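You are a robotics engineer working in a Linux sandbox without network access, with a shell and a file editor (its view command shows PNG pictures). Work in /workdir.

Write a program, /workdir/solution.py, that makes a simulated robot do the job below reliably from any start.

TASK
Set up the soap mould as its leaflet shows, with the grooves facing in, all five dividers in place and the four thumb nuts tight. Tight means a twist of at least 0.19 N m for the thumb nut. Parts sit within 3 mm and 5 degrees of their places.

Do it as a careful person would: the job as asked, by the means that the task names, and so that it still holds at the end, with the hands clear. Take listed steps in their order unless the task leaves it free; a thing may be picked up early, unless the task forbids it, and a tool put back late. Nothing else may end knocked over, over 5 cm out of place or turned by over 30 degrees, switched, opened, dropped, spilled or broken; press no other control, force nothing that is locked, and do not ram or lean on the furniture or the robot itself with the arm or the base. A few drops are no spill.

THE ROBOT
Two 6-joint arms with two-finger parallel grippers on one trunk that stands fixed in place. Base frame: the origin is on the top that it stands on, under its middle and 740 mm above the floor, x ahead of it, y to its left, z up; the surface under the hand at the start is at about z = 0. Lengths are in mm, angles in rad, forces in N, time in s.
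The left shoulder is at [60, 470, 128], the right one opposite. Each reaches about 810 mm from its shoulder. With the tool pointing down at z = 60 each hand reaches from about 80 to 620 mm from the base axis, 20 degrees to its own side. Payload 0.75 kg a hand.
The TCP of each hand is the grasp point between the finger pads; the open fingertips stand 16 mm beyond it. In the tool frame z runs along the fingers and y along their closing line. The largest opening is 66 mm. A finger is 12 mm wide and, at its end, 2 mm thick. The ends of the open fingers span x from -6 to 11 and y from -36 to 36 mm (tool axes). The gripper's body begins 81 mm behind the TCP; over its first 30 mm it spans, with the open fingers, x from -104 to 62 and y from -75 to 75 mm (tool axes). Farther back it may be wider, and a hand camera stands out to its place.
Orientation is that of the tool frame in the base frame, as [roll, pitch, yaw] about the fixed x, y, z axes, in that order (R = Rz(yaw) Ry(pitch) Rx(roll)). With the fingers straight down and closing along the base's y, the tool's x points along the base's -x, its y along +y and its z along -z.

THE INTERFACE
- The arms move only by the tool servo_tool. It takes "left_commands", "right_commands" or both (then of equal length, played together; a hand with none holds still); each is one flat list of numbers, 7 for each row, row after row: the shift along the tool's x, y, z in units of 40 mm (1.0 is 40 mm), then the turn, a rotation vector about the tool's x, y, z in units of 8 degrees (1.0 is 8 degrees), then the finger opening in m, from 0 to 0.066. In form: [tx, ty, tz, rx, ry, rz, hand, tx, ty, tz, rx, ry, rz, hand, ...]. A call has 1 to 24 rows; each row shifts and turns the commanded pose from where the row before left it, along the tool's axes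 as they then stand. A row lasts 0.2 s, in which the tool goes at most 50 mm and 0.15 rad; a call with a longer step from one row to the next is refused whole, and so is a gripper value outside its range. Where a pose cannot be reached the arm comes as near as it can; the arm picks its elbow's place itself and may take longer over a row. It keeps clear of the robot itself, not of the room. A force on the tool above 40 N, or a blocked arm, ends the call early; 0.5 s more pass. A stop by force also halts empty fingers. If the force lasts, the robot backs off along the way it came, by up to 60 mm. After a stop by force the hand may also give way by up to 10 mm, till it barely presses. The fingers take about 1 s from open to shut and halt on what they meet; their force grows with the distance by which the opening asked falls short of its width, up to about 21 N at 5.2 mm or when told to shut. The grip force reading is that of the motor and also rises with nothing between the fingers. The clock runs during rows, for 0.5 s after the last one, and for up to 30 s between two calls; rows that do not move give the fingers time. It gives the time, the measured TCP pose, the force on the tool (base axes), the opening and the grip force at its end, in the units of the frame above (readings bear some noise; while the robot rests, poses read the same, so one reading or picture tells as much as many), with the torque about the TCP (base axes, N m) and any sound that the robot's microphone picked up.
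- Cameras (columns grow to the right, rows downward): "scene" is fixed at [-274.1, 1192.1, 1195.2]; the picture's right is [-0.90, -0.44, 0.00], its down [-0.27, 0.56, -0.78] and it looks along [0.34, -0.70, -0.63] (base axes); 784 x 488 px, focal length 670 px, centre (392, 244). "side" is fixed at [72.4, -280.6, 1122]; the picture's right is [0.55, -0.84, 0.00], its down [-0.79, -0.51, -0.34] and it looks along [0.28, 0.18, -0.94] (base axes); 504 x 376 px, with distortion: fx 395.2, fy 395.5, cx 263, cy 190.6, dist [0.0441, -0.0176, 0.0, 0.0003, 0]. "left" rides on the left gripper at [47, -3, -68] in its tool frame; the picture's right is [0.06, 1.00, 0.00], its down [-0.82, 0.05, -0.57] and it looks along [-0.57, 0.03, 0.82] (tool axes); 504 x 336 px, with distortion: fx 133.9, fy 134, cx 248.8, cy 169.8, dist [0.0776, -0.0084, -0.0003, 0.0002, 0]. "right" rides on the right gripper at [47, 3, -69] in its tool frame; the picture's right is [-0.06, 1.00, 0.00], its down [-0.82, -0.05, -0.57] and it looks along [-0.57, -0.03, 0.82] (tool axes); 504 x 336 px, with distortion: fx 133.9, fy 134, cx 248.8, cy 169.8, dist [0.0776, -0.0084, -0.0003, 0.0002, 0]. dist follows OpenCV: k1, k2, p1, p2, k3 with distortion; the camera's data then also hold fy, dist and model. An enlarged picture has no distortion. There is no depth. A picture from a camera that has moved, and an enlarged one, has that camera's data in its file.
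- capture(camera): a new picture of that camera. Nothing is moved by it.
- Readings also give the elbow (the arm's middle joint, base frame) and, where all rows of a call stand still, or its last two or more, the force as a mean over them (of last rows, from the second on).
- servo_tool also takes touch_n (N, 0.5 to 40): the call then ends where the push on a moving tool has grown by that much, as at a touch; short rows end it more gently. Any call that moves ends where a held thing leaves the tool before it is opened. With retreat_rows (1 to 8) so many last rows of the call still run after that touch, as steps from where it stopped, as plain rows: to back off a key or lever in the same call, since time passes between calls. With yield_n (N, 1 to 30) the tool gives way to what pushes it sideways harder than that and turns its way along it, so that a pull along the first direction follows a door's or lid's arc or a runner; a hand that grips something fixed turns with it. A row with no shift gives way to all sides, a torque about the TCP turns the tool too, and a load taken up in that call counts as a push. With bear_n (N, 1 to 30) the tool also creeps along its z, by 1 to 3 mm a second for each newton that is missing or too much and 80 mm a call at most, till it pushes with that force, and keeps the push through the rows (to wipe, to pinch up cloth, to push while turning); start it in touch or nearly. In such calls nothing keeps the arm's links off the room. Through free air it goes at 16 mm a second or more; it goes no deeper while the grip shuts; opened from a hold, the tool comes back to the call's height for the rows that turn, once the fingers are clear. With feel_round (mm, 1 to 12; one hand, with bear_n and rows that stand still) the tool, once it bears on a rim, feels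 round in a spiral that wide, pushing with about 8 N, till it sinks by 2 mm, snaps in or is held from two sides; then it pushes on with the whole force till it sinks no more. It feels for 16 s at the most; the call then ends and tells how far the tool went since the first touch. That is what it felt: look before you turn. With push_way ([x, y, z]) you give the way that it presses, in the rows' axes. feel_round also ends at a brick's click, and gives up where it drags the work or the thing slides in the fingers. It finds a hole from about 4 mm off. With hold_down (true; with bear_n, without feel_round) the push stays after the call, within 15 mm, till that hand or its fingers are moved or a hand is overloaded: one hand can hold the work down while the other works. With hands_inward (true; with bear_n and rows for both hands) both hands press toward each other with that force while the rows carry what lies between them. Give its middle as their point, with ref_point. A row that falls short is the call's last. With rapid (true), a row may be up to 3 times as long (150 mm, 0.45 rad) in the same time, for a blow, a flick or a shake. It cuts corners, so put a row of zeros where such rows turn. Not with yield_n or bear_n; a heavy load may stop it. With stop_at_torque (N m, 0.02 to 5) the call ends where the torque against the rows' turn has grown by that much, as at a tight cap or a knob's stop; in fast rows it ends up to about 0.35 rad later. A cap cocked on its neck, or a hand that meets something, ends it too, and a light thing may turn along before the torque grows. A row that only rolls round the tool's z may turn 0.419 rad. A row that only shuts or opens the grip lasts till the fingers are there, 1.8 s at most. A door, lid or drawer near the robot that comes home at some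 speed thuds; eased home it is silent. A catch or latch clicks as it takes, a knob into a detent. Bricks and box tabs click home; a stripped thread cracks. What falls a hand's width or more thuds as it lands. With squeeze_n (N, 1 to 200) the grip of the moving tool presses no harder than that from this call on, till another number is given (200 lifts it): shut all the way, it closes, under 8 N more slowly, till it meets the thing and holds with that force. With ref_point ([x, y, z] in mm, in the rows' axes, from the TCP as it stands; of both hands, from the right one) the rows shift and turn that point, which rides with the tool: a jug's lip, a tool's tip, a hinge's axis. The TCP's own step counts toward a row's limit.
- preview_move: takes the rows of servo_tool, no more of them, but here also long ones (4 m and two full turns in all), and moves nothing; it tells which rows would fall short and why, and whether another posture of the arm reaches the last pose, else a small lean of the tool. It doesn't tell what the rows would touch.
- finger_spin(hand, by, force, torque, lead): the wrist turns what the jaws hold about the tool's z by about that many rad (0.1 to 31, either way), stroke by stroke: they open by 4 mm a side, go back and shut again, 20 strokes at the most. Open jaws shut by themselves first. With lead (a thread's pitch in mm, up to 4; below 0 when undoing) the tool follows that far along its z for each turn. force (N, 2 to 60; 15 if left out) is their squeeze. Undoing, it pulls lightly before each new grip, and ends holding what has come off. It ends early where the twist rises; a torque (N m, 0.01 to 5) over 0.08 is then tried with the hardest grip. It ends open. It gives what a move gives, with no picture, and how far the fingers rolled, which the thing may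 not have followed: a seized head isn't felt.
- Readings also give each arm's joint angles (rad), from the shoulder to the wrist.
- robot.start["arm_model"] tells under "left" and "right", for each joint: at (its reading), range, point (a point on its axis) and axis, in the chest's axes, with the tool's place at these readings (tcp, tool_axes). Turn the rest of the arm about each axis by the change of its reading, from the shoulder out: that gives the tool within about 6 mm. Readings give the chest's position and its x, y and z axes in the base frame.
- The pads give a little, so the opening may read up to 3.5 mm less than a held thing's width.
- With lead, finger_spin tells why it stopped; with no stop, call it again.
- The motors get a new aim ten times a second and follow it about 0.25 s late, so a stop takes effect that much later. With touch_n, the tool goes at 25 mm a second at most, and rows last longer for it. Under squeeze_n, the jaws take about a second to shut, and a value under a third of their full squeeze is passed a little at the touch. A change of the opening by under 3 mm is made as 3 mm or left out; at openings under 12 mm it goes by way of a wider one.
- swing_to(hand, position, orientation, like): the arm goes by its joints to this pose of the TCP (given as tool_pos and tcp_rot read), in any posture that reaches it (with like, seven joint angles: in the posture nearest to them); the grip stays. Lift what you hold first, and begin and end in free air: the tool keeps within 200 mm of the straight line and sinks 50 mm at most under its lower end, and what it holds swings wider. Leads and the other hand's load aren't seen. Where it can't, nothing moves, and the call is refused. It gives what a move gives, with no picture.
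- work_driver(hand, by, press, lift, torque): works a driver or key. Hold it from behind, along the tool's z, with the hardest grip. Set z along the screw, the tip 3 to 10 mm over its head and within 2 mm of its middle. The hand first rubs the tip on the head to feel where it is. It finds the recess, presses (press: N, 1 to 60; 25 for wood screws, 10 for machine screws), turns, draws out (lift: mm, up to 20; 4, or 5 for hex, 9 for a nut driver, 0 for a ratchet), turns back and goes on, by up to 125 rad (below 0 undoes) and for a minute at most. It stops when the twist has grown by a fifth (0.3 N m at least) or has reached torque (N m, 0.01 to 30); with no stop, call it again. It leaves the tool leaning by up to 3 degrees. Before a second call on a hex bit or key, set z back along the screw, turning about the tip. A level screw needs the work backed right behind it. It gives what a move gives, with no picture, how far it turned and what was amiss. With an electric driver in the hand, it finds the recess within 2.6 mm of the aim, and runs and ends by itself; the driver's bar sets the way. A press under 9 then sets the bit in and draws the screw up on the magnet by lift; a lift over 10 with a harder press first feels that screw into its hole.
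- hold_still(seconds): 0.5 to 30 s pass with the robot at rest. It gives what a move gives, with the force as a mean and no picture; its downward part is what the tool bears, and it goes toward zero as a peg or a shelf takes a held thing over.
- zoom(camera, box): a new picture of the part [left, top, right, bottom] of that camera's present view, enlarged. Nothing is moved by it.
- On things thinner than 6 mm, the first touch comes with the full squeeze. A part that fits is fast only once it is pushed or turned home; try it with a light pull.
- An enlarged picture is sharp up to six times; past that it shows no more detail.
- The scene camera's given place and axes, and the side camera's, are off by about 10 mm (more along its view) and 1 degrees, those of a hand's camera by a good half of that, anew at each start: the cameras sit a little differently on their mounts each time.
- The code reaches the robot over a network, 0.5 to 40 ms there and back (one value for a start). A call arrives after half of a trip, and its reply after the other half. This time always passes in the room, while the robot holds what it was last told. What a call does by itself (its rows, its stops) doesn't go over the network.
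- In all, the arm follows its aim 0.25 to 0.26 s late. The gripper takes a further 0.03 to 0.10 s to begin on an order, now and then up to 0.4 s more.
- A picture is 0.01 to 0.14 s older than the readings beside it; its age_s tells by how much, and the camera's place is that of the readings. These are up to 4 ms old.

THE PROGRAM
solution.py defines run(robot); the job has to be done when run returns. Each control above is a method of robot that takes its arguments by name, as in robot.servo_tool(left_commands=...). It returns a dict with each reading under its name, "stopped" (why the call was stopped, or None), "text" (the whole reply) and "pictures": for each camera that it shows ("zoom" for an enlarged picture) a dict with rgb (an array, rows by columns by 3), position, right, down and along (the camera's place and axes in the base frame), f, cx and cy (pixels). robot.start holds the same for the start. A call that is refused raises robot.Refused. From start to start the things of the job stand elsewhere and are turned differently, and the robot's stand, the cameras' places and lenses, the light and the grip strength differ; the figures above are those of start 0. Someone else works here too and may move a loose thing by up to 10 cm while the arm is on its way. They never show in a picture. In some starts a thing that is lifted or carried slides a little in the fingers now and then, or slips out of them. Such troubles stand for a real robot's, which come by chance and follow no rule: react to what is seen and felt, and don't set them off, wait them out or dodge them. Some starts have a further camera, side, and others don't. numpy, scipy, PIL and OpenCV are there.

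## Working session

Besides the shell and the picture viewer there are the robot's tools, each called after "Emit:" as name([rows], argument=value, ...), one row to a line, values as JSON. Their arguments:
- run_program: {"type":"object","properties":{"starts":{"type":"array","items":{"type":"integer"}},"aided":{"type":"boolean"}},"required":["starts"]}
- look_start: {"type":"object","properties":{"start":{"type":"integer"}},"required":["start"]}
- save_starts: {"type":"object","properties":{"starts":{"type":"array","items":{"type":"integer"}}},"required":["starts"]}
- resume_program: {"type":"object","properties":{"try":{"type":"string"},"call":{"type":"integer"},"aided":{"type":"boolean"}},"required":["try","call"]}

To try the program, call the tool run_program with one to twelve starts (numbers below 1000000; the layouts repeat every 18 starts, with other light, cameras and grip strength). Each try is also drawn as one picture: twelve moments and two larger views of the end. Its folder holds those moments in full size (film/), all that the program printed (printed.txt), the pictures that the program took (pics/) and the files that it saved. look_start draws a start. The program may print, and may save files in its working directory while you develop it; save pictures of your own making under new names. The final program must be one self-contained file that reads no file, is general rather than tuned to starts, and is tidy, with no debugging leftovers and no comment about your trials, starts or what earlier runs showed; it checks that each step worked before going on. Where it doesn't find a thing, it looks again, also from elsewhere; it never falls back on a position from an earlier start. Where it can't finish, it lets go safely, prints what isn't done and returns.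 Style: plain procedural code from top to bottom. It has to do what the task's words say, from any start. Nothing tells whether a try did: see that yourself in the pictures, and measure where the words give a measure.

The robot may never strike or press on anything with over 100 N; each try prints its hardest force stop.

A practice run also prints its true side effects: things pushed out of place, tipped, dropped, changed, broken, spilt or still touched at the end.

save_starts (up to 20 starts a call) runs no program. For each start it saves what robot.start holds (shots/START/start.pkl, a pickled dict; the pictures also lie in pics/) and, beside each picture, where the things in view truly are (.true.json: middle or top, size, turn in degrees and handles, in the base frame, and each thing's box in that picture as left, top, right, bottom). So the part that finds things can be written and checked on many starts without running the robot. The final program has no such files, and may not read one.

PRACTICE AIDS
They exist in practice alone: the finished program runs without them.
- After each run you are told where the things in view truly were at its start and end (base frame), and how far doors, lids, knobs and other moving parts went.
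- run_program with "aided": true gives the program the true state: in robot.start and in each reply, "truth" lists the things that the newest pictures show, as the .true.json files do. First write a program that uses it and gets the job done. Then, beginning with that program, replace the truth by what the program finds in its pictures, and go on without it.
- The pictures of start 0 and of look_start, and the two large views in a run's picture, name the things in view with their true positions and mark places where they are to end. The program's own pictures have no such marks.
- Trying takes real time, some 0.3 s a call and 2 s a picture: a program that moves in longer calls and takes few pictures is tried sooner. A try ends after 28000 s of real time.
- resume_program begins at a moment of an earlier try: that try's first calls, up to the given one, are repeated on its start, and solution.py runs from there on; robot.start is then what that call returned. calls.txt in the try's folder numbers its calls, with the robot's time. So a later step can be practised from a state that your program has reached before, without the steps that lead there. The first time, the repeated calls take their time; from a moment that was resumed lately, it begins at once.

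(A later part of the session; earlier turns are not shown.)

Emit:
run_program(starts=[9,10,11,12,13,14,15,16,17], aided=true)

```text
start 9: the program ran to its end; ended at 101 s after 78 calls; force stops 0; side effects: none; picture: runs/011_start9/film.png
truly, at the start (base frame, mm): long mould wall middle [460.0, -105.0, 30.0], turned -90.0 degrees; short mould wall middle [303.0, -283.0, 35.0], turned -180.0 degrees; long divider middle [460.0, -405.0, 26.0], turned -90.0 degrees; clamp bar middle [425.0, 190.0, 16.0], turned -90.0 degrees; long mould wall middle [518.0, -105.0, 30.0], turned 90.0 degrees; short mould wall middle [211.0, -387.0, 35.0], turned -87.0 degrees; long divider middle [518.0, -405.0, 26.0], turned -90.0 degrees; clamp bar middle [475.0, 190.0, 16.0], turned -90.0 degrees; short divider middle [310.0, -395.0, 26.0], turned 0.0 degrees; short divider middle [310.0, -447.0, 26.0], turned 0.0 degrees; short divider middle [310.0, -499.0, 26.0], turned 0.0 degrees; mould lid middle [237.0, 180.0, 32.0], turned 149.0 degrees; thumb nut middle [426.0, 345.0, 10.0], turned -22.0 degrees; thumb nut middle [557.0, 326.0, 18.0], turned 92.0 degrees; thumb nut middle [536.0, 265.0, 18.0], turned 14.0 degrees; thumb nut middle [532.0, 73.0, 18.0], turned 155.0 degrees
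truly, at the end (base frame, mm): long mould wall middle [460.0, -105.0, 30.0], turned -90.0 degrees; short mould wall middle [303.0, -283.0, 35.0], turned -180.0 degrees; long divider middle [460.0, -405.0, 26.0], turned -90.0 degrees; clamp bar middle [425.0, 190.0, 16.0], turned -90.0 degrees; long mould wall middle [518.0, -105.0, 30.0], turned 90.0 degrees; short mould wall middle [211.0, -387.0, 35.0], turned -87.0 degrees; long divider middle [518.0, -405.0, 26.0], turned -90.0 degrees; clamp bar middle [475.0, 190.0, 16.0], turned -90.0 degrees; short divider middle [310.0, -395.0, 26.0], turned 0.0 degrees; short divider middle [310.0, -447.0, 26.0], turned 0.0 degrees; short divider middle [310.0, -499.0, 26.0], turned 0.0 degrees; mould lid middle [237.0, 180.0, 32.0], turned 149.0 degrees; thumb nut middle [426.0, 345.0, 10.0], turned -22.0 degrees; thumb nut middle [557.0, 326.0, 18.0], turned 92.0 degrees; thumb nut middle [536.0, 265.0, 18.0], turned 14.0 degrees; thumb nut middle [532.0, 73.0, 18.0], turned 155.0 degrees

start 10: the program ran to its end; ended at 102 s after 78 calls; force stops 0; side effects: none; picture: runs/011_start10/film.png
truly, at the start (base frame, mm): long mould wall middle [460.0, -5.0, 30.0], turned -90.0 degrees; short mould wall middle [303.0, -183.0, 35.0], turned -180.0 degrees; long divider middle [460.0, -305.0, 26.0], turned -90.0 degrees; clamp bar middle [425.0, 290.0, 16.0], turned -90.0 degrees; long mould wall middle [518.0, -5.0, 30.0], turned 90.0 degrees; short mould wall middle [303.0, -233.0, 35.0], turned 0.0 degrees; long divider middle [518.0, -305.0, 26.0], turned -90.0 degrees; clamp bar middle [475.0, 290.0, 16.0], turned -90.0 degrees; short divider middle [310.0, -295.0, 26.0], turned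 0.0 degrees; short divider middle [310.0, -347.0, 26.0], turned 0.0 degrees; short divider middle [310.0, -399.0, 26.0], turned 0.0 degrees; mould lid middle [254.0, 266.0, 32.0], turned 28.0 degrees; thumb nut middle [459.0, 452.0, 13.0], turned 2.0 degrees; thumb nut middle [545.0, 379.0, 18.0], turned -141.0 degrees; thumb nut middle [564.0, 258.0, 18.0], turned 78.0 degrees; thumb nut middle [543.0, 189.0, 18.0], turned 116.0 degrees
truly, at the end (base frame, mm): long mould wall middle [460.0, -5.0, 30.0], turned -90.0 degrees; short mould wall middle [303.0, -183.0, 35.0], turned -180.0 degrees; long divider middle [460.0, -305.0, 26.0], turned -90.0 degrees; clamp bar middle [425.0, 290.0, 16.0], turned -90.0 degrees; long mould wall middle [518.0, -5.0, 30.0], turned 90.0 degrees; short mould wall middle [303.0, -233.0, 35.0], turned 0.0 degrees; long divider middle [518.0, -305.0, 26.0], turned -90.0 degrees; clamp bar middle [475.0, 290.0, 16.0], turned -90.0 degrees; short divider middle [310.0, -295.0, 26.0], turned 0.0 degrees; short divider middle [310.0, -347.0, 26.0], turned 0.0 degrees; short divider middle [310.0, -399.0, 26.0], turned 0.0 degrees; mould lid middle [254.0, 266.0, 32.0], turned 28.0 degrees; thumb nut middle [459.0, 452.0, 13.0], turned 2.0 degrees; thumb nut middle [545.0, 379.0, 18.0], turned -141.0 degrees; thumb nut middle [564.0, 258.0, 18.0], turned 78.0 degrees; thumb nut middle [543.0, 189.0, 18.0], turned 116.0 degrees

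start 11: the program ran to its end; ended at 102 s after 78 calls; force stops 0; side effects: none; picture: runs/011_start11/film.png
truly, at the start (base frame, mm): long mould wall middle [460.0, 45.0, 30.0], turned -90.0 degrees; short mould wall middle [303.0, -133.0, 35.0], turned 180.0 degrees; long divider middle [460.0, -255.0, 26.0], turned -90.0 degrees; clamp bar middle [425.0, 340.0, 16.0], turned -90.0 degrees; long mould wall middle [518.0, 45.0, 30.0], turned 90.0 degrees; short mould wall middle [351.0, -188.0, 35.0], turned 6.0 degrees; long divider middle [518.0, -255.0, 26.0], turned -90.0 degrees; clamp bar middle [475.0, 340.0, 16.0], turned -90.0 degrees; short divider middle [310.0, -245.0, 26.0], turned 0.0 degrees; short divider middle [310.0, -297.0, 26.0], turned 0.0 degrees; short divider middle [310.0, -349.0, 26.0], turned 0.0 degrees; mould lid middle [276.0, 371.0, 32.0], turned -18.0 degrees; thumb nut middle [576.0, 322.0, 10.0], turned 179.0 degrees; thumb nut middle [530.0, 370.0, 18.0], turned -90.0 degrees; thumb nut middle [551.0, 460.0, 18.0], turned -151.0 degrees; thumb nut middle [530.0, 250.0, 18.0], turned -90.0 degrees
truly, at the end (base frame, mm): long mould wall middle [460.0, 45.0, 30.0], turned -90.0 degrees; short mould wall middle [303.0, -133.0, 35.0], turned 180.0 degrees; long divider middle [460.0, -255.0, 26.0], turned -90.0 degrees; clamp bar middle [425.0, 340.0, 16.0], turned -90.0 degrees; long mould wall middle [518.0, 45.0, 30.0], turned 90.0 degrees; short mould wall middle [351.0, -188.0, 35.0], turned 6.0 degrees; long divider middle [518.0, -255.0, 26.0], turned -90.0 degrees; clamp bar middle [475.0, 340.0, 16.0], turned -90.0 degrees; short divider middle [310.0, -245.0, 26.0], turned 0.0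 degrees; short divider middle [310.0, -297.0, 26.0], turned 0.0 degrees; short divider middle [310.0, -349.0, 26.0], turned 0.0 degrees; mould lid middle [276.0, 371.0, 32.0], turned -18.0 degrees; thumb nut middle [576.0, 322.0, 10.0], turned 179.0 degrees; thumb nut middle [530.0, 370.0, 18.0], turned -90.0 degrees; thumb nut middle [551.0, 460.0, 18.0], turned -151.0 degrees; thumb nut middle [530.0, 250.0, 18.0], turned -90.0 degrees

start 12: the program ran to its end; ended at 101 s after 78 calls; force stops 0; side effects: none; picture: runs/011_start12/film.png
truly, at the start (base frame, mm): long mould wall middle [460.0, -5.0, 30.0], turned -90.0 degrees; short mould wall middle [275.0, -184.0, 35.0], turned -1.0 degrees; long divider middle [460.0, -305.0, 26.0], turned -90.0 degrees; clamp bar middle [437.0, 316.0, 16.0], turned 93.0 degrees; long mould wall middle [522.0, 18.0, 30.0], turned -103.0 degrees; short mould wall middle [303.0, -233.0, 35.0], turned 0.0 degrees; long divider middle [518.0, -305.0, 26.0], turned -90.0 degrees; clamp bar middle [475.0, 290.0, 16.0], turned -90.0 degrees; short divider middle [310.0, -295.0, 26.0], turned 0.0 degrees; short divider middle [310.0, -347.0, 26.0], turned 0.0 degrees; short divider middle [310.0, -399.0, 26.0], turned 0.0 degrees; mould lid middle [272.0, 307.0, 32.0], turned 101.0 degrees; thumb nut middle [523.0, 431.0, 18.0], turned 8.0 degrees; thumb nut middle [530.0, 320.0, 18.0], turned -90.0 degrees; thumb nut middle [580.0, 281.0, 8.0], turned 98.0 degrees; thumb nut middle [530.0, 200.0, 18.0], turned -90.0 degrees
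truly, at the end (base frame, mm): long mould wall middle [460.0, -5.0, 30.0], turned -90.0 degrees; short mould wall middle [275.0, -184.0, 35.0], turned -1.0 degrees; long divider middle [460.0, -305.0, 26.0], turned -90.0 degrees; clamp bar middle [437.0, 316.0, 16.0], turned 93.0 degrees; long mould wall middle [522.0, 18.0, 30.0], turned -103.0 degrees; short mould wall middle [303.0, -233.0, 35.0], turned 0.0 degrees; long divider middle [518.0, -305.0, 26.0], turned -90.0 degrees; clamp bar middle [475.0, 290.0, 16.0], turned -90.0 degrees; short divider middle [310.0, -295.0, 26.0], turned 0.0 degrees; short divider middle [310.0, -347.0, 26.0], turned 0.0 degrees; short divider middle [310.0, -399.0, 26.0], turned 0.0 degrees; mould lid middle [272.0, 307.0, 32.0], turned 101.0 degrees; thumb nut middle [523.0, 431.0, 18.0], turned 8.0 degrees; thumb nut middle [530.0, 320.0, 18.0], turned -90.0 degrees; thumb nut middle [580.0, 281.0, 8.0], turned 98.0 degrees; thumb nut middle [530.0, 200.0, 18.0], turned -90.0 degrees

start 13: the program ran to its end; ended at 101 s after 78 calls; force stops 0; side effects: none; picture: runs/011_start13/film.png
truly, at the start (base frame, mm): long mould wall middle [465.0, -51.0, 30.0], turned 95.0 degrees; short mould wall middle [303.0, -183.0, 35.0], turned 180.0 degrees; long divider middle [460.0, -305.0, 26.0], turned -90.0 degrees; clamp bar middle [425.0, 290.0, 16.0], turned -90.0 degrees; long mould wall middle [518.0, -5.0, 30.0], turned 90.0 degrees; short mould wall middle [338.0, -249.0, 35.0], turned 7.0 degrees; long divider middle [518.0, -305.0, 26.0], turned -90.0 degrees; clamp bar middle [475.0, 290.0, 16.0], turned -90.0 degrees; short divider middle [310.0, -295.0, 26.0], turned 0.0 degrees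; short divider middle [310.0, -347.0, 26.0], turned 0.0 degrees; short divider middle [310.0, -399.0, 26.0], turned 0.0 degrees; mould lid middle [269.0, 366.0, 32.0], turned 67.0 degrees; thumb nut middle [484.0, 444.0, 12.0], turned -6.0 degrees; thumb nut middle [441.0, 451.0, 11.0], turned -157.0 degrees; thumb nut middle [580.0, 353.0, 8.0], turned 146.0 degrees; thumb nut middle [530.0, 200.0, 18.0], turned -90.0 degrees
truly, at the end (base frame, mm): long mould wall middle [465.0, -51.0, 30.0], turned 95.0 degrees; short mould wall middle [303.0, -183.0, 35.0], turned 180.0 degrees; long divider middle [460.0, -305.0, 26.0], turned -90.0 degrees; clamp bar middle [425.0, 290.0, 16.0], turned -90.0 degrees; long mould wall middle [518.0, -5.0, 30.0], turned 90.0 degrees; short mould wall middle [338.0, -249.0, 35.0], turned 7.0 degrees; long divider middle [518.0, -305.0, 26.0], turned -90.0 degrees; clamp bar middle [475.0, 290.0, 16.0], turned -90.0 degrees; short divider middle [310.0, -295.0, 26.0], turned 0.0 degrees; short divider middle [310.0, -347.0, 26.0], turned 0.0 degrees; short divider middle [310.0, -399.0, 26.0], turned 0.0 degrees; mould lid middle [269.0, 366.0, 32.0], turned 67.0 degrees; thumb nut middle [484.0, 444.0, 12.0], turned -6.0 degrees; thumb nut middle [441.0, 451.0, 11.0], turned -157.0 degrees; thumb nut middle [580.0, 353.0, 8.0], turned 146.0 degrees; thumb nut middle [530.0, 200.0, 18.0], turned -90.0 degrees

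start 14: the program ran to its end; ended at 103 s after 78 calls; force stops 0; side effects: none; picture: runs/011_start14/film.png
truly, at the start (base frame, mm): long mould wall middle [460.0, -5.0, 30.0], turned -90.0 degrees; short mould wall middle [303.0, -183.0, 35.0], turned -180.0 degrees; long divider middle [460.0, -305.0, 26.0], turned -90.0 degrees; clamp bar middle [382.0, 288.0, 16.0], turned -100.0 degrees; long mould wall middle [518.0, -5.0, 30.0], turned 90.0 degrees; short mould wall middle [303.0, -233.0, 35.0], turned 0.0 degrees; long divider middle [518.0, -305.0, 26.0], turned -90.0 degrees; clamp bar middle [475.0, 290.0, 16.0], turned -90.0 degrees; short divider middle [310.0, -295.0, 26.0], turned 0.0 degrees; short divider middle [310.0, -347.0, 26.0], turned 0.0 degrees; short divider middle [310.0, -399.0, 26.0], turned 0.0 degrees; mould lid middle [207.0, 300.0, 32.0], turned -159.0 degrees; thumb nut middle [581.0, 399.0, 13.0], turned -86.0 degrees; thumb nut middle [519.0, 379.0, 18.0], turned -117.0 degrees; thumb nut middle [530.0, 260.0, 18.0], turned -90.0 degrees; thumb nut middle [519.0, 173.0, 18.0], turned -144.0 degrees
truly, at the end (base frame, mm): long mould wall middle [460.0, -5.0, 30.0], turned -90.0 degrees; short mould wall middle [303.0, -183.0, 35.0], turned -180.0 degrees; long divider middle [460.0, -305.0, 26.0], turned -90.0 degrees; clamp bar middle [382.0, 288.0, 16.0], turned -100.0 degrees; long mould wall middle [518.0, -5.0, 30.0], turned 90.0 degrees; short mould wall middle [303.0, -233.0, 35.0], turned 0.0 degrees; long divider middle [518.0, -305.0, 26.0], turned -90.0 degrees; clamp bar middle [475.0, 290.0, 16.0], turned -90.0 degrees; short divider middle [310.0, -295.0, 26.0], turned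 0.0 degrees; short divider middle [310.0, -347.0, 26.0], turned 0.0 degrees; short divider middle [310.0, -399.0, 26.0], turned 0.0 degrees; mould lid middle [207.0, 300.0, 32.0], turned -159.0 degrees; thumb nut middle [581.0, 399.0, 13.0], turned -86.0 degrees; thumb nut middle [519.0, 379.0, 18.0], turned -117.0 degrees; thumb nut middle [530.0, 260.0, 18.0], turned -90.0 degrees; thumb nut middle [519.0, 173.0, 18.0], turned -144.0 degrees

start 15: the program ran to its end; ended at 101 s after 78 calls; force stops 0; side effects: none; picture: runs/011_start15/film.png
truly, at the start (base frame, mm): long mould wall middle [460.0, -5.0, 30.0], turned -90.0 degrees; short mould wall middle [315.0, -168.0, 35.0], turned 6.0 degrees; long divider middle [460.0, -305.0, 26.0], turned -90.0 degrees; clamp bar middle [425.0, 290.0, 16.0], turned -90.0 degrees; long mould wall middle [491.0, -221.0, 30.0], turned -89.0 degrees; short mould wall middle [339.0, -441.0, 35.0], turned 1.0 degrees; long divider middle [518.0, -305.0, 26.0], turned -90.0 degrees; clamp bar middle [475.0, 447.0, 15.0], turned -93.0 degrees; short divider middle [310.0, -295.0, 26.0], turned 0.0 degrees; short divider middle [310.0, -347.0, 26.0], turned 0.0 degrees; short divider middle [310.0, -399.0, 26.0], turned 0.0 degrees; mould lid middle [252.0, 302.0, 32.0], turned -11.0 degrees; thumb nut middle [530.0, 380.0, 18.0], turned -90.0 degrees; thumb nut middle [377.0, 162.0, 18.0], turned 147.0 degrees; thumb nut middle [588.0, 259.0, 8.0], turned -180.0 degrees; thumb nut middle [530.0, 200.0, 18.0], turned -90.0 degrees
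truly, at the end (base frame, mm): long mould wall middle [460.0, -5.0, 30.0], turned -90.0 degrees; short mould wall middle [315.0, -168.0, 35.0], turned 6.0 degrees; long divider middle [460.0, -305.0, 26.0], turned -90.0 degrees; clamp bar middle [425.0, 290.0, 16.0], turned -90.0 degrees; long mould wall middle [491.0, -221.0, 30.0], turned -89.0 degrees; short mould wall middle [339.0, -441.0, 35.0], turned 1.0 degrees; long divider middle [518.0, -305.0, 26.0], turned -90.0 degrees; clamp bar middle [475.0, 447.0, 15.0], turned -93.0 degrees; short divider middle [310.0, -295.0, 26.0], turned 0.0 degrees; short divider middle [310.0, -347.0, 26.0], turned 0.0 degrees; short divider middle [310.0, -399.0, 26.0], turned 0.0 degrees; mould lid middle [252.0, 302.0, 32.0], turned -11.0 degrees; thumb nut middle [530.0, 380.0, 18.0], turned -90.0 degrees; thumb nut middle [377.0, 162.0, 18.0], turned 147.0 degrees; thumb nut middle [588.0, 259.0, 8.0], turned -180.0 degrees; thumb nut middle [530.0, 200.0, 18.0], turned -90.0 degrees

start 16: the program ran to its end; ended at 102 s after 78 calls; force stops 0; side effects: none; picture: runs/011_start16/film.png
truly, at the start (base frame, mm): long mould wall middle [469.0, -145.0, 30.0], turned 96.0 degrees; short mould wall middle [303.0, -283.0, 35.0], turned -180.0 degrees; long divider middle [460.0, -405.0, 26.0], turned -90.0 degrees; clamp bar middle [425.0, 190.0, 16.0], turned -90.0 degrees; long mould wall middle [518.0, -105.0, 30.0], turned 90.0 degrees; short mould wall middle [238.0, -346.0, 35.0], turned 164.0 degrees; long divider middle [518.0, -405.0, 26.0], turned -90.0 degrees; clamp bar middle [569.0, 349.0, 6.0], turned -39.0 degrees; short divider middle [310.0, -395.0, 26.0], turned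 0.0 degrees; short divider middle [310.0, -447.0, 26.0], turned 0.0 degrees; short divider middle [310.0, -499.0, 26.0], turned 0.0 degrees; mould lid middle [230.0, 238.0, 32.0], turned 161.0 degrees; thumb nut middle [575.0, 144.0, 10.0], turned 72.0 degrees; thumb nut middle [576.0, 227.0, 10.0], turned -105.0 degrees; thumb nut middle [470.0, 186.0, 18.0], turned -8.0 degrees; thumb nut middle [524.0, 59.0, 18.0], turned 162.0 degrees
truly, at the end (base frame, mm): long mould wall middle [469.0, -145.0, 30.0], turned 96.0 degrees; short mould wall middle [303.0, -283.0, 35.0], turned -180.0 degrees; long divider middle [460.0, -405.0, 26.0], turned -90.0 degrees; clamp bar middle [425.0, 190.0, 16.0], turned -90.0 degrees; long mould wall middle [518.0, -105.0, 30.0], turned 90.0 degrees; short mould wall middle [238.0, -346.0, 35.0], turned 164.0 degrees; long divider middle [518.0, -405.0, 26.0], turned -90.0 degrees; clamp bar middle [569.0, 349.0, 6.0], turned -39.0 degrees; short divider middle [310.0, -395.0, 26.0], turned 0.0 degrees; short divider middle [310.0, -447.0, 26.0], turned 0.0 degrees; short divider middle [310.0, -499.0, 26.0], turned 0.0 degrees; mould lid middle [230.0, 238.0, 32.0], turned 161.0 degrees; thumb nut middle [575.0, 144.0, 10.0], turned 72.0 degrees; thumb nut middle [576.0, 227.0, 10.0], turned -105.0 degrees; thumb nut middle [470.0, 186.0, 18.0], turned -8.0 degrees; thumb nut middle [524.0, 59.0, 18.0], turned 162.0 degrees

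start 17: the program ran to its end; ended at 103 s after 78 calls; force stops 0; side effects: none; picture: runs/011_start17/film.png
truly, at the start (base frame, mm): long mould wall middle [460.0, -105.0, 30.0], turned -90.0 degrees; short mould wall middle [303.0, -283.0, 35.0], turned -180.0 degrees; long divider middle [460.0, -405.0, 26.0], turned -90.0 degrees; clamp bar middle [425.0, 190.0, 16.0], turned -90.0 degrees; long mould wall middle [518.0, -105.0, 30.0], turned 90.0 degrees; short mould wall middle [413.0, -581.0, 8.0], turned 9.0 degrees; long divider middle [518.0, -405.0, 26.0], turned -90.0 degrees; clamp bar middle [475.0, 190.0, 16.0], turned -90.0 degrees; short divider middle [310.0, -395.0, 26.0], turned 0.0 degrees; short divider middle [310.0, -447.0, 26.0], turned 0.0 degrees; short divider middle [310.0, -499.0, 26.0], turned 0.0 degrees; mould lid middle [212.0, 224.0, 32.0], turned 1.0 degrees; thumb nut middle [530.0, 280.0, 18.0], turned -90.0 degrees; thumb nut middle [389.0, 84.0, 18.0], turned 83.0 degrees; thumb nut middle [551.0, 325.0, 18.0], turned 85.0 degrees; thumb nut middle [522.0, 46.0, 18.0], turned 10.0 degrees
truly, at the end (base frame, mm): long mould wall middle [460.0, -105.0, 30.0], turned -90.0 degrees; short mould wall middle [303.0, -283.0, 35.0], turned -180.0 degrees; long divider middle [460.0, -405.0, 26.0], turned -90.0 degrees; clamp bar middle [425.0, 190.0, 16.0], turned -90.0 degrees; long mould wall middle [518.0, -105.0, 30.0], turned 90.0 degrees; short mould wall middle [413.0, -581.0, 8.0], turned 9.0 degrees; long divider middle [518.0, -405.0, 26.0], turned -90.0 degrees; clamp bar middle [475.0, 190.0, 16.0], turned -90.0 degrees; short divider middle [310.0, -395.0, 26.0], turned 0.0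 degrees; short divider middle [310.0, -447.0, 26.0], turned 0.0 degrees; short divider middle [310.0, -499.0, 26.0], turned 0.0 degrees; mould lid middle [212.0, 224.0, 32.0], turned 1.0 degrees; thumb nut middle [530.0, 280.0, 18.0], turned -90.0 degrees; thumb nut middle [389.0, 84.0, 18.0], turned 83.0 degrees; thumb nut middle [551.0, 325.0, 18.0], turned 85.0 degrees; thumb nut middle [522.0, 46.0, 18.0], turned 10.0 degrees
```

```bash
cd /workdir; ls; wc -l src/*; cat src/a_geom.py src/b_shapes.py
```

```text
dev.py
explib.py
kin.py
kin2.py
mk.sh
mont.py
old
pics
runs
shots
solution.py
src
start0
t1.py
v
vis0.py
x1.py
x2.py
   88 src/a_geom.py
  148 src/b_shapes.py
  212 src/c_fit.py
  297 src/d_arm.py
  113 src/e_look.py
   86 src/f_find.py
   48 src/z_dev.py
  992 total
"""Sets up the soap mould: walls, dividers, lid, clamp bars and thumb nuts, in the leaflet's order.

The parts are found by fitting their shapes to the pictures, and the same fits calibrate cameras
and arms. All poses are 4 x 4 matrices in the mould's frame (origin on the table under the middle
of the base plate, y along its long side), in mm and rad.
"""
from types import SimpleNamespace as Record

import cv2
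import numpy as np
from scipy.spatial.transform import Rotation

# ---------------------------------------------------------------- poses

X, Y, Z = np.eye(3)
DEG = np.pi / 180
DOWN = np.diag([-1.0, 1, -1])


def norm(v):
    return np.sqrt(np.square(v).sum(-1))


def unit(v):
    return np.asarray(v, float) / (norm(v)[..., None] + 1e-12)


def ramp(value, zero, one):
    return np.clip((value - zero) / (one - zero), 0, 1)


def turn(rv):
    return cv2.Rodrigues(np.asarray(rv, float).reshape(3, 1))[0]


def rotvec(R):
    return Rotation.from_matrix(R).as_rotvec()


def pose(p=(0, 0, 0), R=np.eye(3)):
    T = np.eye(4)
    T[:3, :3], T[:3, 3] = R, p
    return T


def level(x, y, z, yaw=0):
    return pose((x, y, z), turn(yaw * DEG * Z))


def inv(T):
    return pose(-T[:3, :3].T @ T[:3, 3], T[:3, :3].T)


def apply(T, points):
    return np.asarray(points, float) @ T[:3, :3].T + T[:3, 3]


def shifted(T, d):
    return pose(T[:3, 3] + d, T[:3, :3])


def turned(T, rv, about):
    """T turned by the rotation vector rv about a point."""
    R = turn(rv)
    return pose(about + R @ (T[:3, 3] - about), R @ T[:3, :3])


def from_vec(v):
    return pose(v[:3], turn(v[3:]))


def to_vec(T):
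    return np.r_[T[:3, 3], rotvec(T[:3, :3])]


def between(A, B, share):
    step = rotvec(A[:3, :3].T @ B[:3, :3])
    return pose(A[:3, 3] + share * (B[:3, 3] - A[:3, 3]), A[:3, :3] @ turn(share * step))


def gap(A, B):
    """Distance and angle between two poses."""
    return norm(A[:3, 3] - B[:3, 3]), norm(rotvec(A[:3, :3].T @ B[:3, :3]))


def tilt(T):
    return np.arccos(np.clip(T[2, 2], -1, 1))


# ---------------------------------------------------------------- the kit
# A shape has edge points (place, tangent, the normals of the two faces), round shafts whose
# outline depends on the view, and boxes that stand for its bulk. A part's origin is its
# middle, with x along it and any grooves on its +y side.

MAT_TOP, PLATE_TOP, LID_TOP, ROD_TOP = 10, 26, 76, 102.6
ROD_X, ROD_Y = 75, 114
LONG_GROOVES, SHORT_GROOVES = (-54, 0, 54), (-23, 23)


def new_shape(colour):
    return Record(colour=colour, edges=np.zeros((0, 4, 3)), shafts=[], boxes=[])


def add_line(shape, a, b, n1, n2):
    a, b = np.array(a, float), np.array(b, float)
    length = norm(b - a)
    trim = min(0.8, length / 4) / length
    t = np.linspace(trim, 1 - trim, int(2 * length) + 1)[:, None]
    rows = np.broadcast_arrays(a + t * (b - a), unit(b - a), unit(n1), unit(n2))
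    shape.edges = np.concatenate([shape.edges, np.stack(rows, 1)])


def add_ring(shape, centre, radius, face, outward=1):
    t = np.linspace(0, 2 * np.pi, int(radius * 4 * np.pi), endpoint=False)[:, None]
    out = np.cos(t) * X + np.sin(t) * Y
    rows = np.broadcast_arrays(np.array(centre) + radius * out, np.cross(Z, out), face * Z, outward * out)
    shape.edges = np.concatenate([shape.edges, np.stack(rows, 1)])


def add_shaft(shape, x, y, radius, z0, z1, rings=(1, -1)):
    shape.shafts.append((x, y, radius, z0, z1))
    for face in rings:
        add_ring(shape, (x, y, z1 if face > 0 else z0), radius, face)
    for a, b in ((0.92, 0.37), (0.37, 0.92), (0.7, 0.7)):
        shape.boxes.append([(x - a * radius, y - b * radius, z0), (x + a * radius, y + b * radius, z1)])


def add_slab(shape, corners, half, gaps=()):
    """A board with these anticlockwise x-z corners; the level edges of its +y face have gaps."""
    points = np.array([(x, 0, z) for x, z in corners], float)
    ends = np.roll(points, -1, 0)
    normals = np.cross(Y, unit(ends - points))
    for a, b, n, before in zip(points, ends, normals, np.roll(normals, 1, 0)):
        add_line(shape, a - half * Y, a + half * Y, n, before)
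        add_line(shape, a - half * Y, b - half * Y, n, -Y)
        cuts = [a[0], b[0]]
        if abs(n[2]) > 0.9:
            cuts = sorted(cuts + [x for g in gaps for x in g if min(cuts) < x < max(cuts)])
        for x0, x1 in zip(cuts[::2], cuts[1::2]):
            add_line(shape, (x0, half, a[2]), (x1, half, b[2]), n, Y)


def block_shape(colour, x, y, z0, z1):
    shape = new_shape(colour)
    add_slab(shape, [(-x, z0), (x, z0), (x, z1), (-x, z1)], y)
    shape.boxes.append([(-x, -y, z0), (x, y, z1)])
    return shape


def wall_shapes(half, top, ears_up, grooves):
    shape, body, lap = new_shape("wood"), half - 16.5, 20.1 - top
    if ears_up:
        right, ear = [(body, -top), (body, lap), (half, lap), (half, top)], (lap, top)
    else:
        right, ear = [(half, -top), (half, lap), (body, lap), (body, top)], (-top, lap)
    add_slab(shape, right + [(-x, z) for x, z in right[::-1]], 8, [(g - 4.5, g + 4.5) for g in grooves])
    shape.boxes += [[(-body, -8, -top), (body, 8, top)], [(-half, -8, ear[0]), (half, 8, ear[1])]]
    for side in (-1, 1):
        add_ring(shape, (side * (half - 8), 0, ear[1]), 3.8, 1, -1)
        add_ring(shape, (side * (half - 8), 0, ear[0]), 3.8, -1, -1)
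        for g in grooves:
            add_line(shape, (g + side * 4.5, 8, top), (g + side * 4.5, 2, top), Z, -side * X)
            add_line(shape, (g + side * 2.6, 8, -top), (g + side * 2.6, 8, top - 6), Y, -side * X)
    for g in grooves:
        add_line(shape, (g - 4.5, 2, top), (g + 4.5, 2, top), Z, Y)
    return [shape]


def divider_shapes(colour, half, slots, slots_up):
    shape, side = new_shape(colour), [(4.6, 16), (2.6, 11), (2.6, -0.8)]
    corners = [(-half, -16), (half, -16), (half, 16)]
    for s in slots[::-1]:
        corners += [(s + x, z) for x, z in side] + [(s - x, z) for x, z in side[::-1]]
    corners.append((-half, 16))
    add_slab(shape, corners if slots_up else [(-x, -z) for x, z in corners], 2)
    shape.boxes.append([(-half, -2, -16), (half, 2, 16)])
    return [shape]


def bar_shapes():
    shape = block_shape("brown", 122, 8, -6, 6)
    for side in (-1, 1):
        for face in (-1, 1):
            add_ring(shape, (side * ROD_Y, 0, 6 * face), 3.8, face, -1)
    return [shape]


def lid_shapes():
    board, knob = block_shape("wood", 105, 83, -15.3, -5.6), new_shape("brown")
    board.boxes.append([(-100, -62, -21.5), (100, 62, -15.3)])
    add_shaft(knob, 0, 0, 11.7, -5.6, 13.5, rings=(-1,))
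    add_shaft(knob, 0, 0, 14.3, 13.5, 21.5)
    return [board, knob]


def nut_shapes():
    shape = new_shape("black")
    add_shaft(shape, 0, 0, 12.3, -3.5, 8)
    add_shaft(shape, 0, 0, 7.5, -8, -3.5, rings=(-1,))
    add_ring(shape, (0, 0, 8), 3.2, 1, -1)
    return [shape]


def mat_shapes():
    shape = block_shape("grey", 180, 440, MAT_TOP - 0.2, MAT_TOP)
    shape.boxes.append([(-180, -440, 0), (180, 440, MAT_TOP)])
    return [shape]


def base_shapes():
    rods = new_shape("steel")
    for x in (-ROD_X, ROD_X):
        for y in (-ROD_Y, ROD_Y):
            add_shaft(rods, x, y, 2.95, PLATE_TOP, ROD_TOP - 2, rings=(-1,))
            add_ring(rods, (x, y, ROD_TOP), 2, 1)
    return [block_shape("white", 94.8, 133.8, 14.2, PLATE_TOP), rods]


SHAPES = {"long wall": wall_shapes(122, 20, False, LONG_GROOVES),
          "short wall": wall_shapes(83, 25, True, SHORT_GROOVES),
          "long divider": divider_shapes("blue", 111, LONG_GROOVES, True),
          "short divider": divider_shapes("yellow", 72, SHORT_GROOVES, False),
          "lid": lid_shapes(), "bar": bar_shapes(), "nut": nut_shapes(), "base": base_shapes(),
          "mat": mat_shapes(), "leaflet": [block_shape("white", 210, 1, -148, 148)]}
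BOXES = {kind: np.array([box for shape in shapes for box in shape.boxes], float) for kind, shapes in SHAPES.items()}
HALF = {kind: boxes[:, 1].max(0) for kind, boxes in BOXES.items()}

# The leaflet's steps: where the parts of each kind end, and how far above that they first engage.
JOB = {"long wall": (ROD_TOP - PLATE_TOP, [level(ROD_X, 0, 46, 90), level(-ROD_X, 0, 46, -90)]),
       "short wall": (ROD_TOP - 46, [level(0, ROD_Y, 51, 180), level(0, -ROD_Y, 51, 0)]),
       "long divider": (50, [level(x, 0, 42, 90) for x in SHORT_GROOVES]),
       "short divider": (40, [level(0, y, 42) for y in LONG_GROOVES]),
       "lid": (10, [level(0, 0, 81.5, 90)]),
       "bar": (ROD_TOP - LID_TOP, [level(x, 0, 82, 90) for x in (ROD_X, -ROD_X)]),
       "nut": (ROD_TOP - 88, [level(x, y, 96) for x in (ROD_X, -ROD_X) for y in (ROD_Y, -ROD_Y)])}
```

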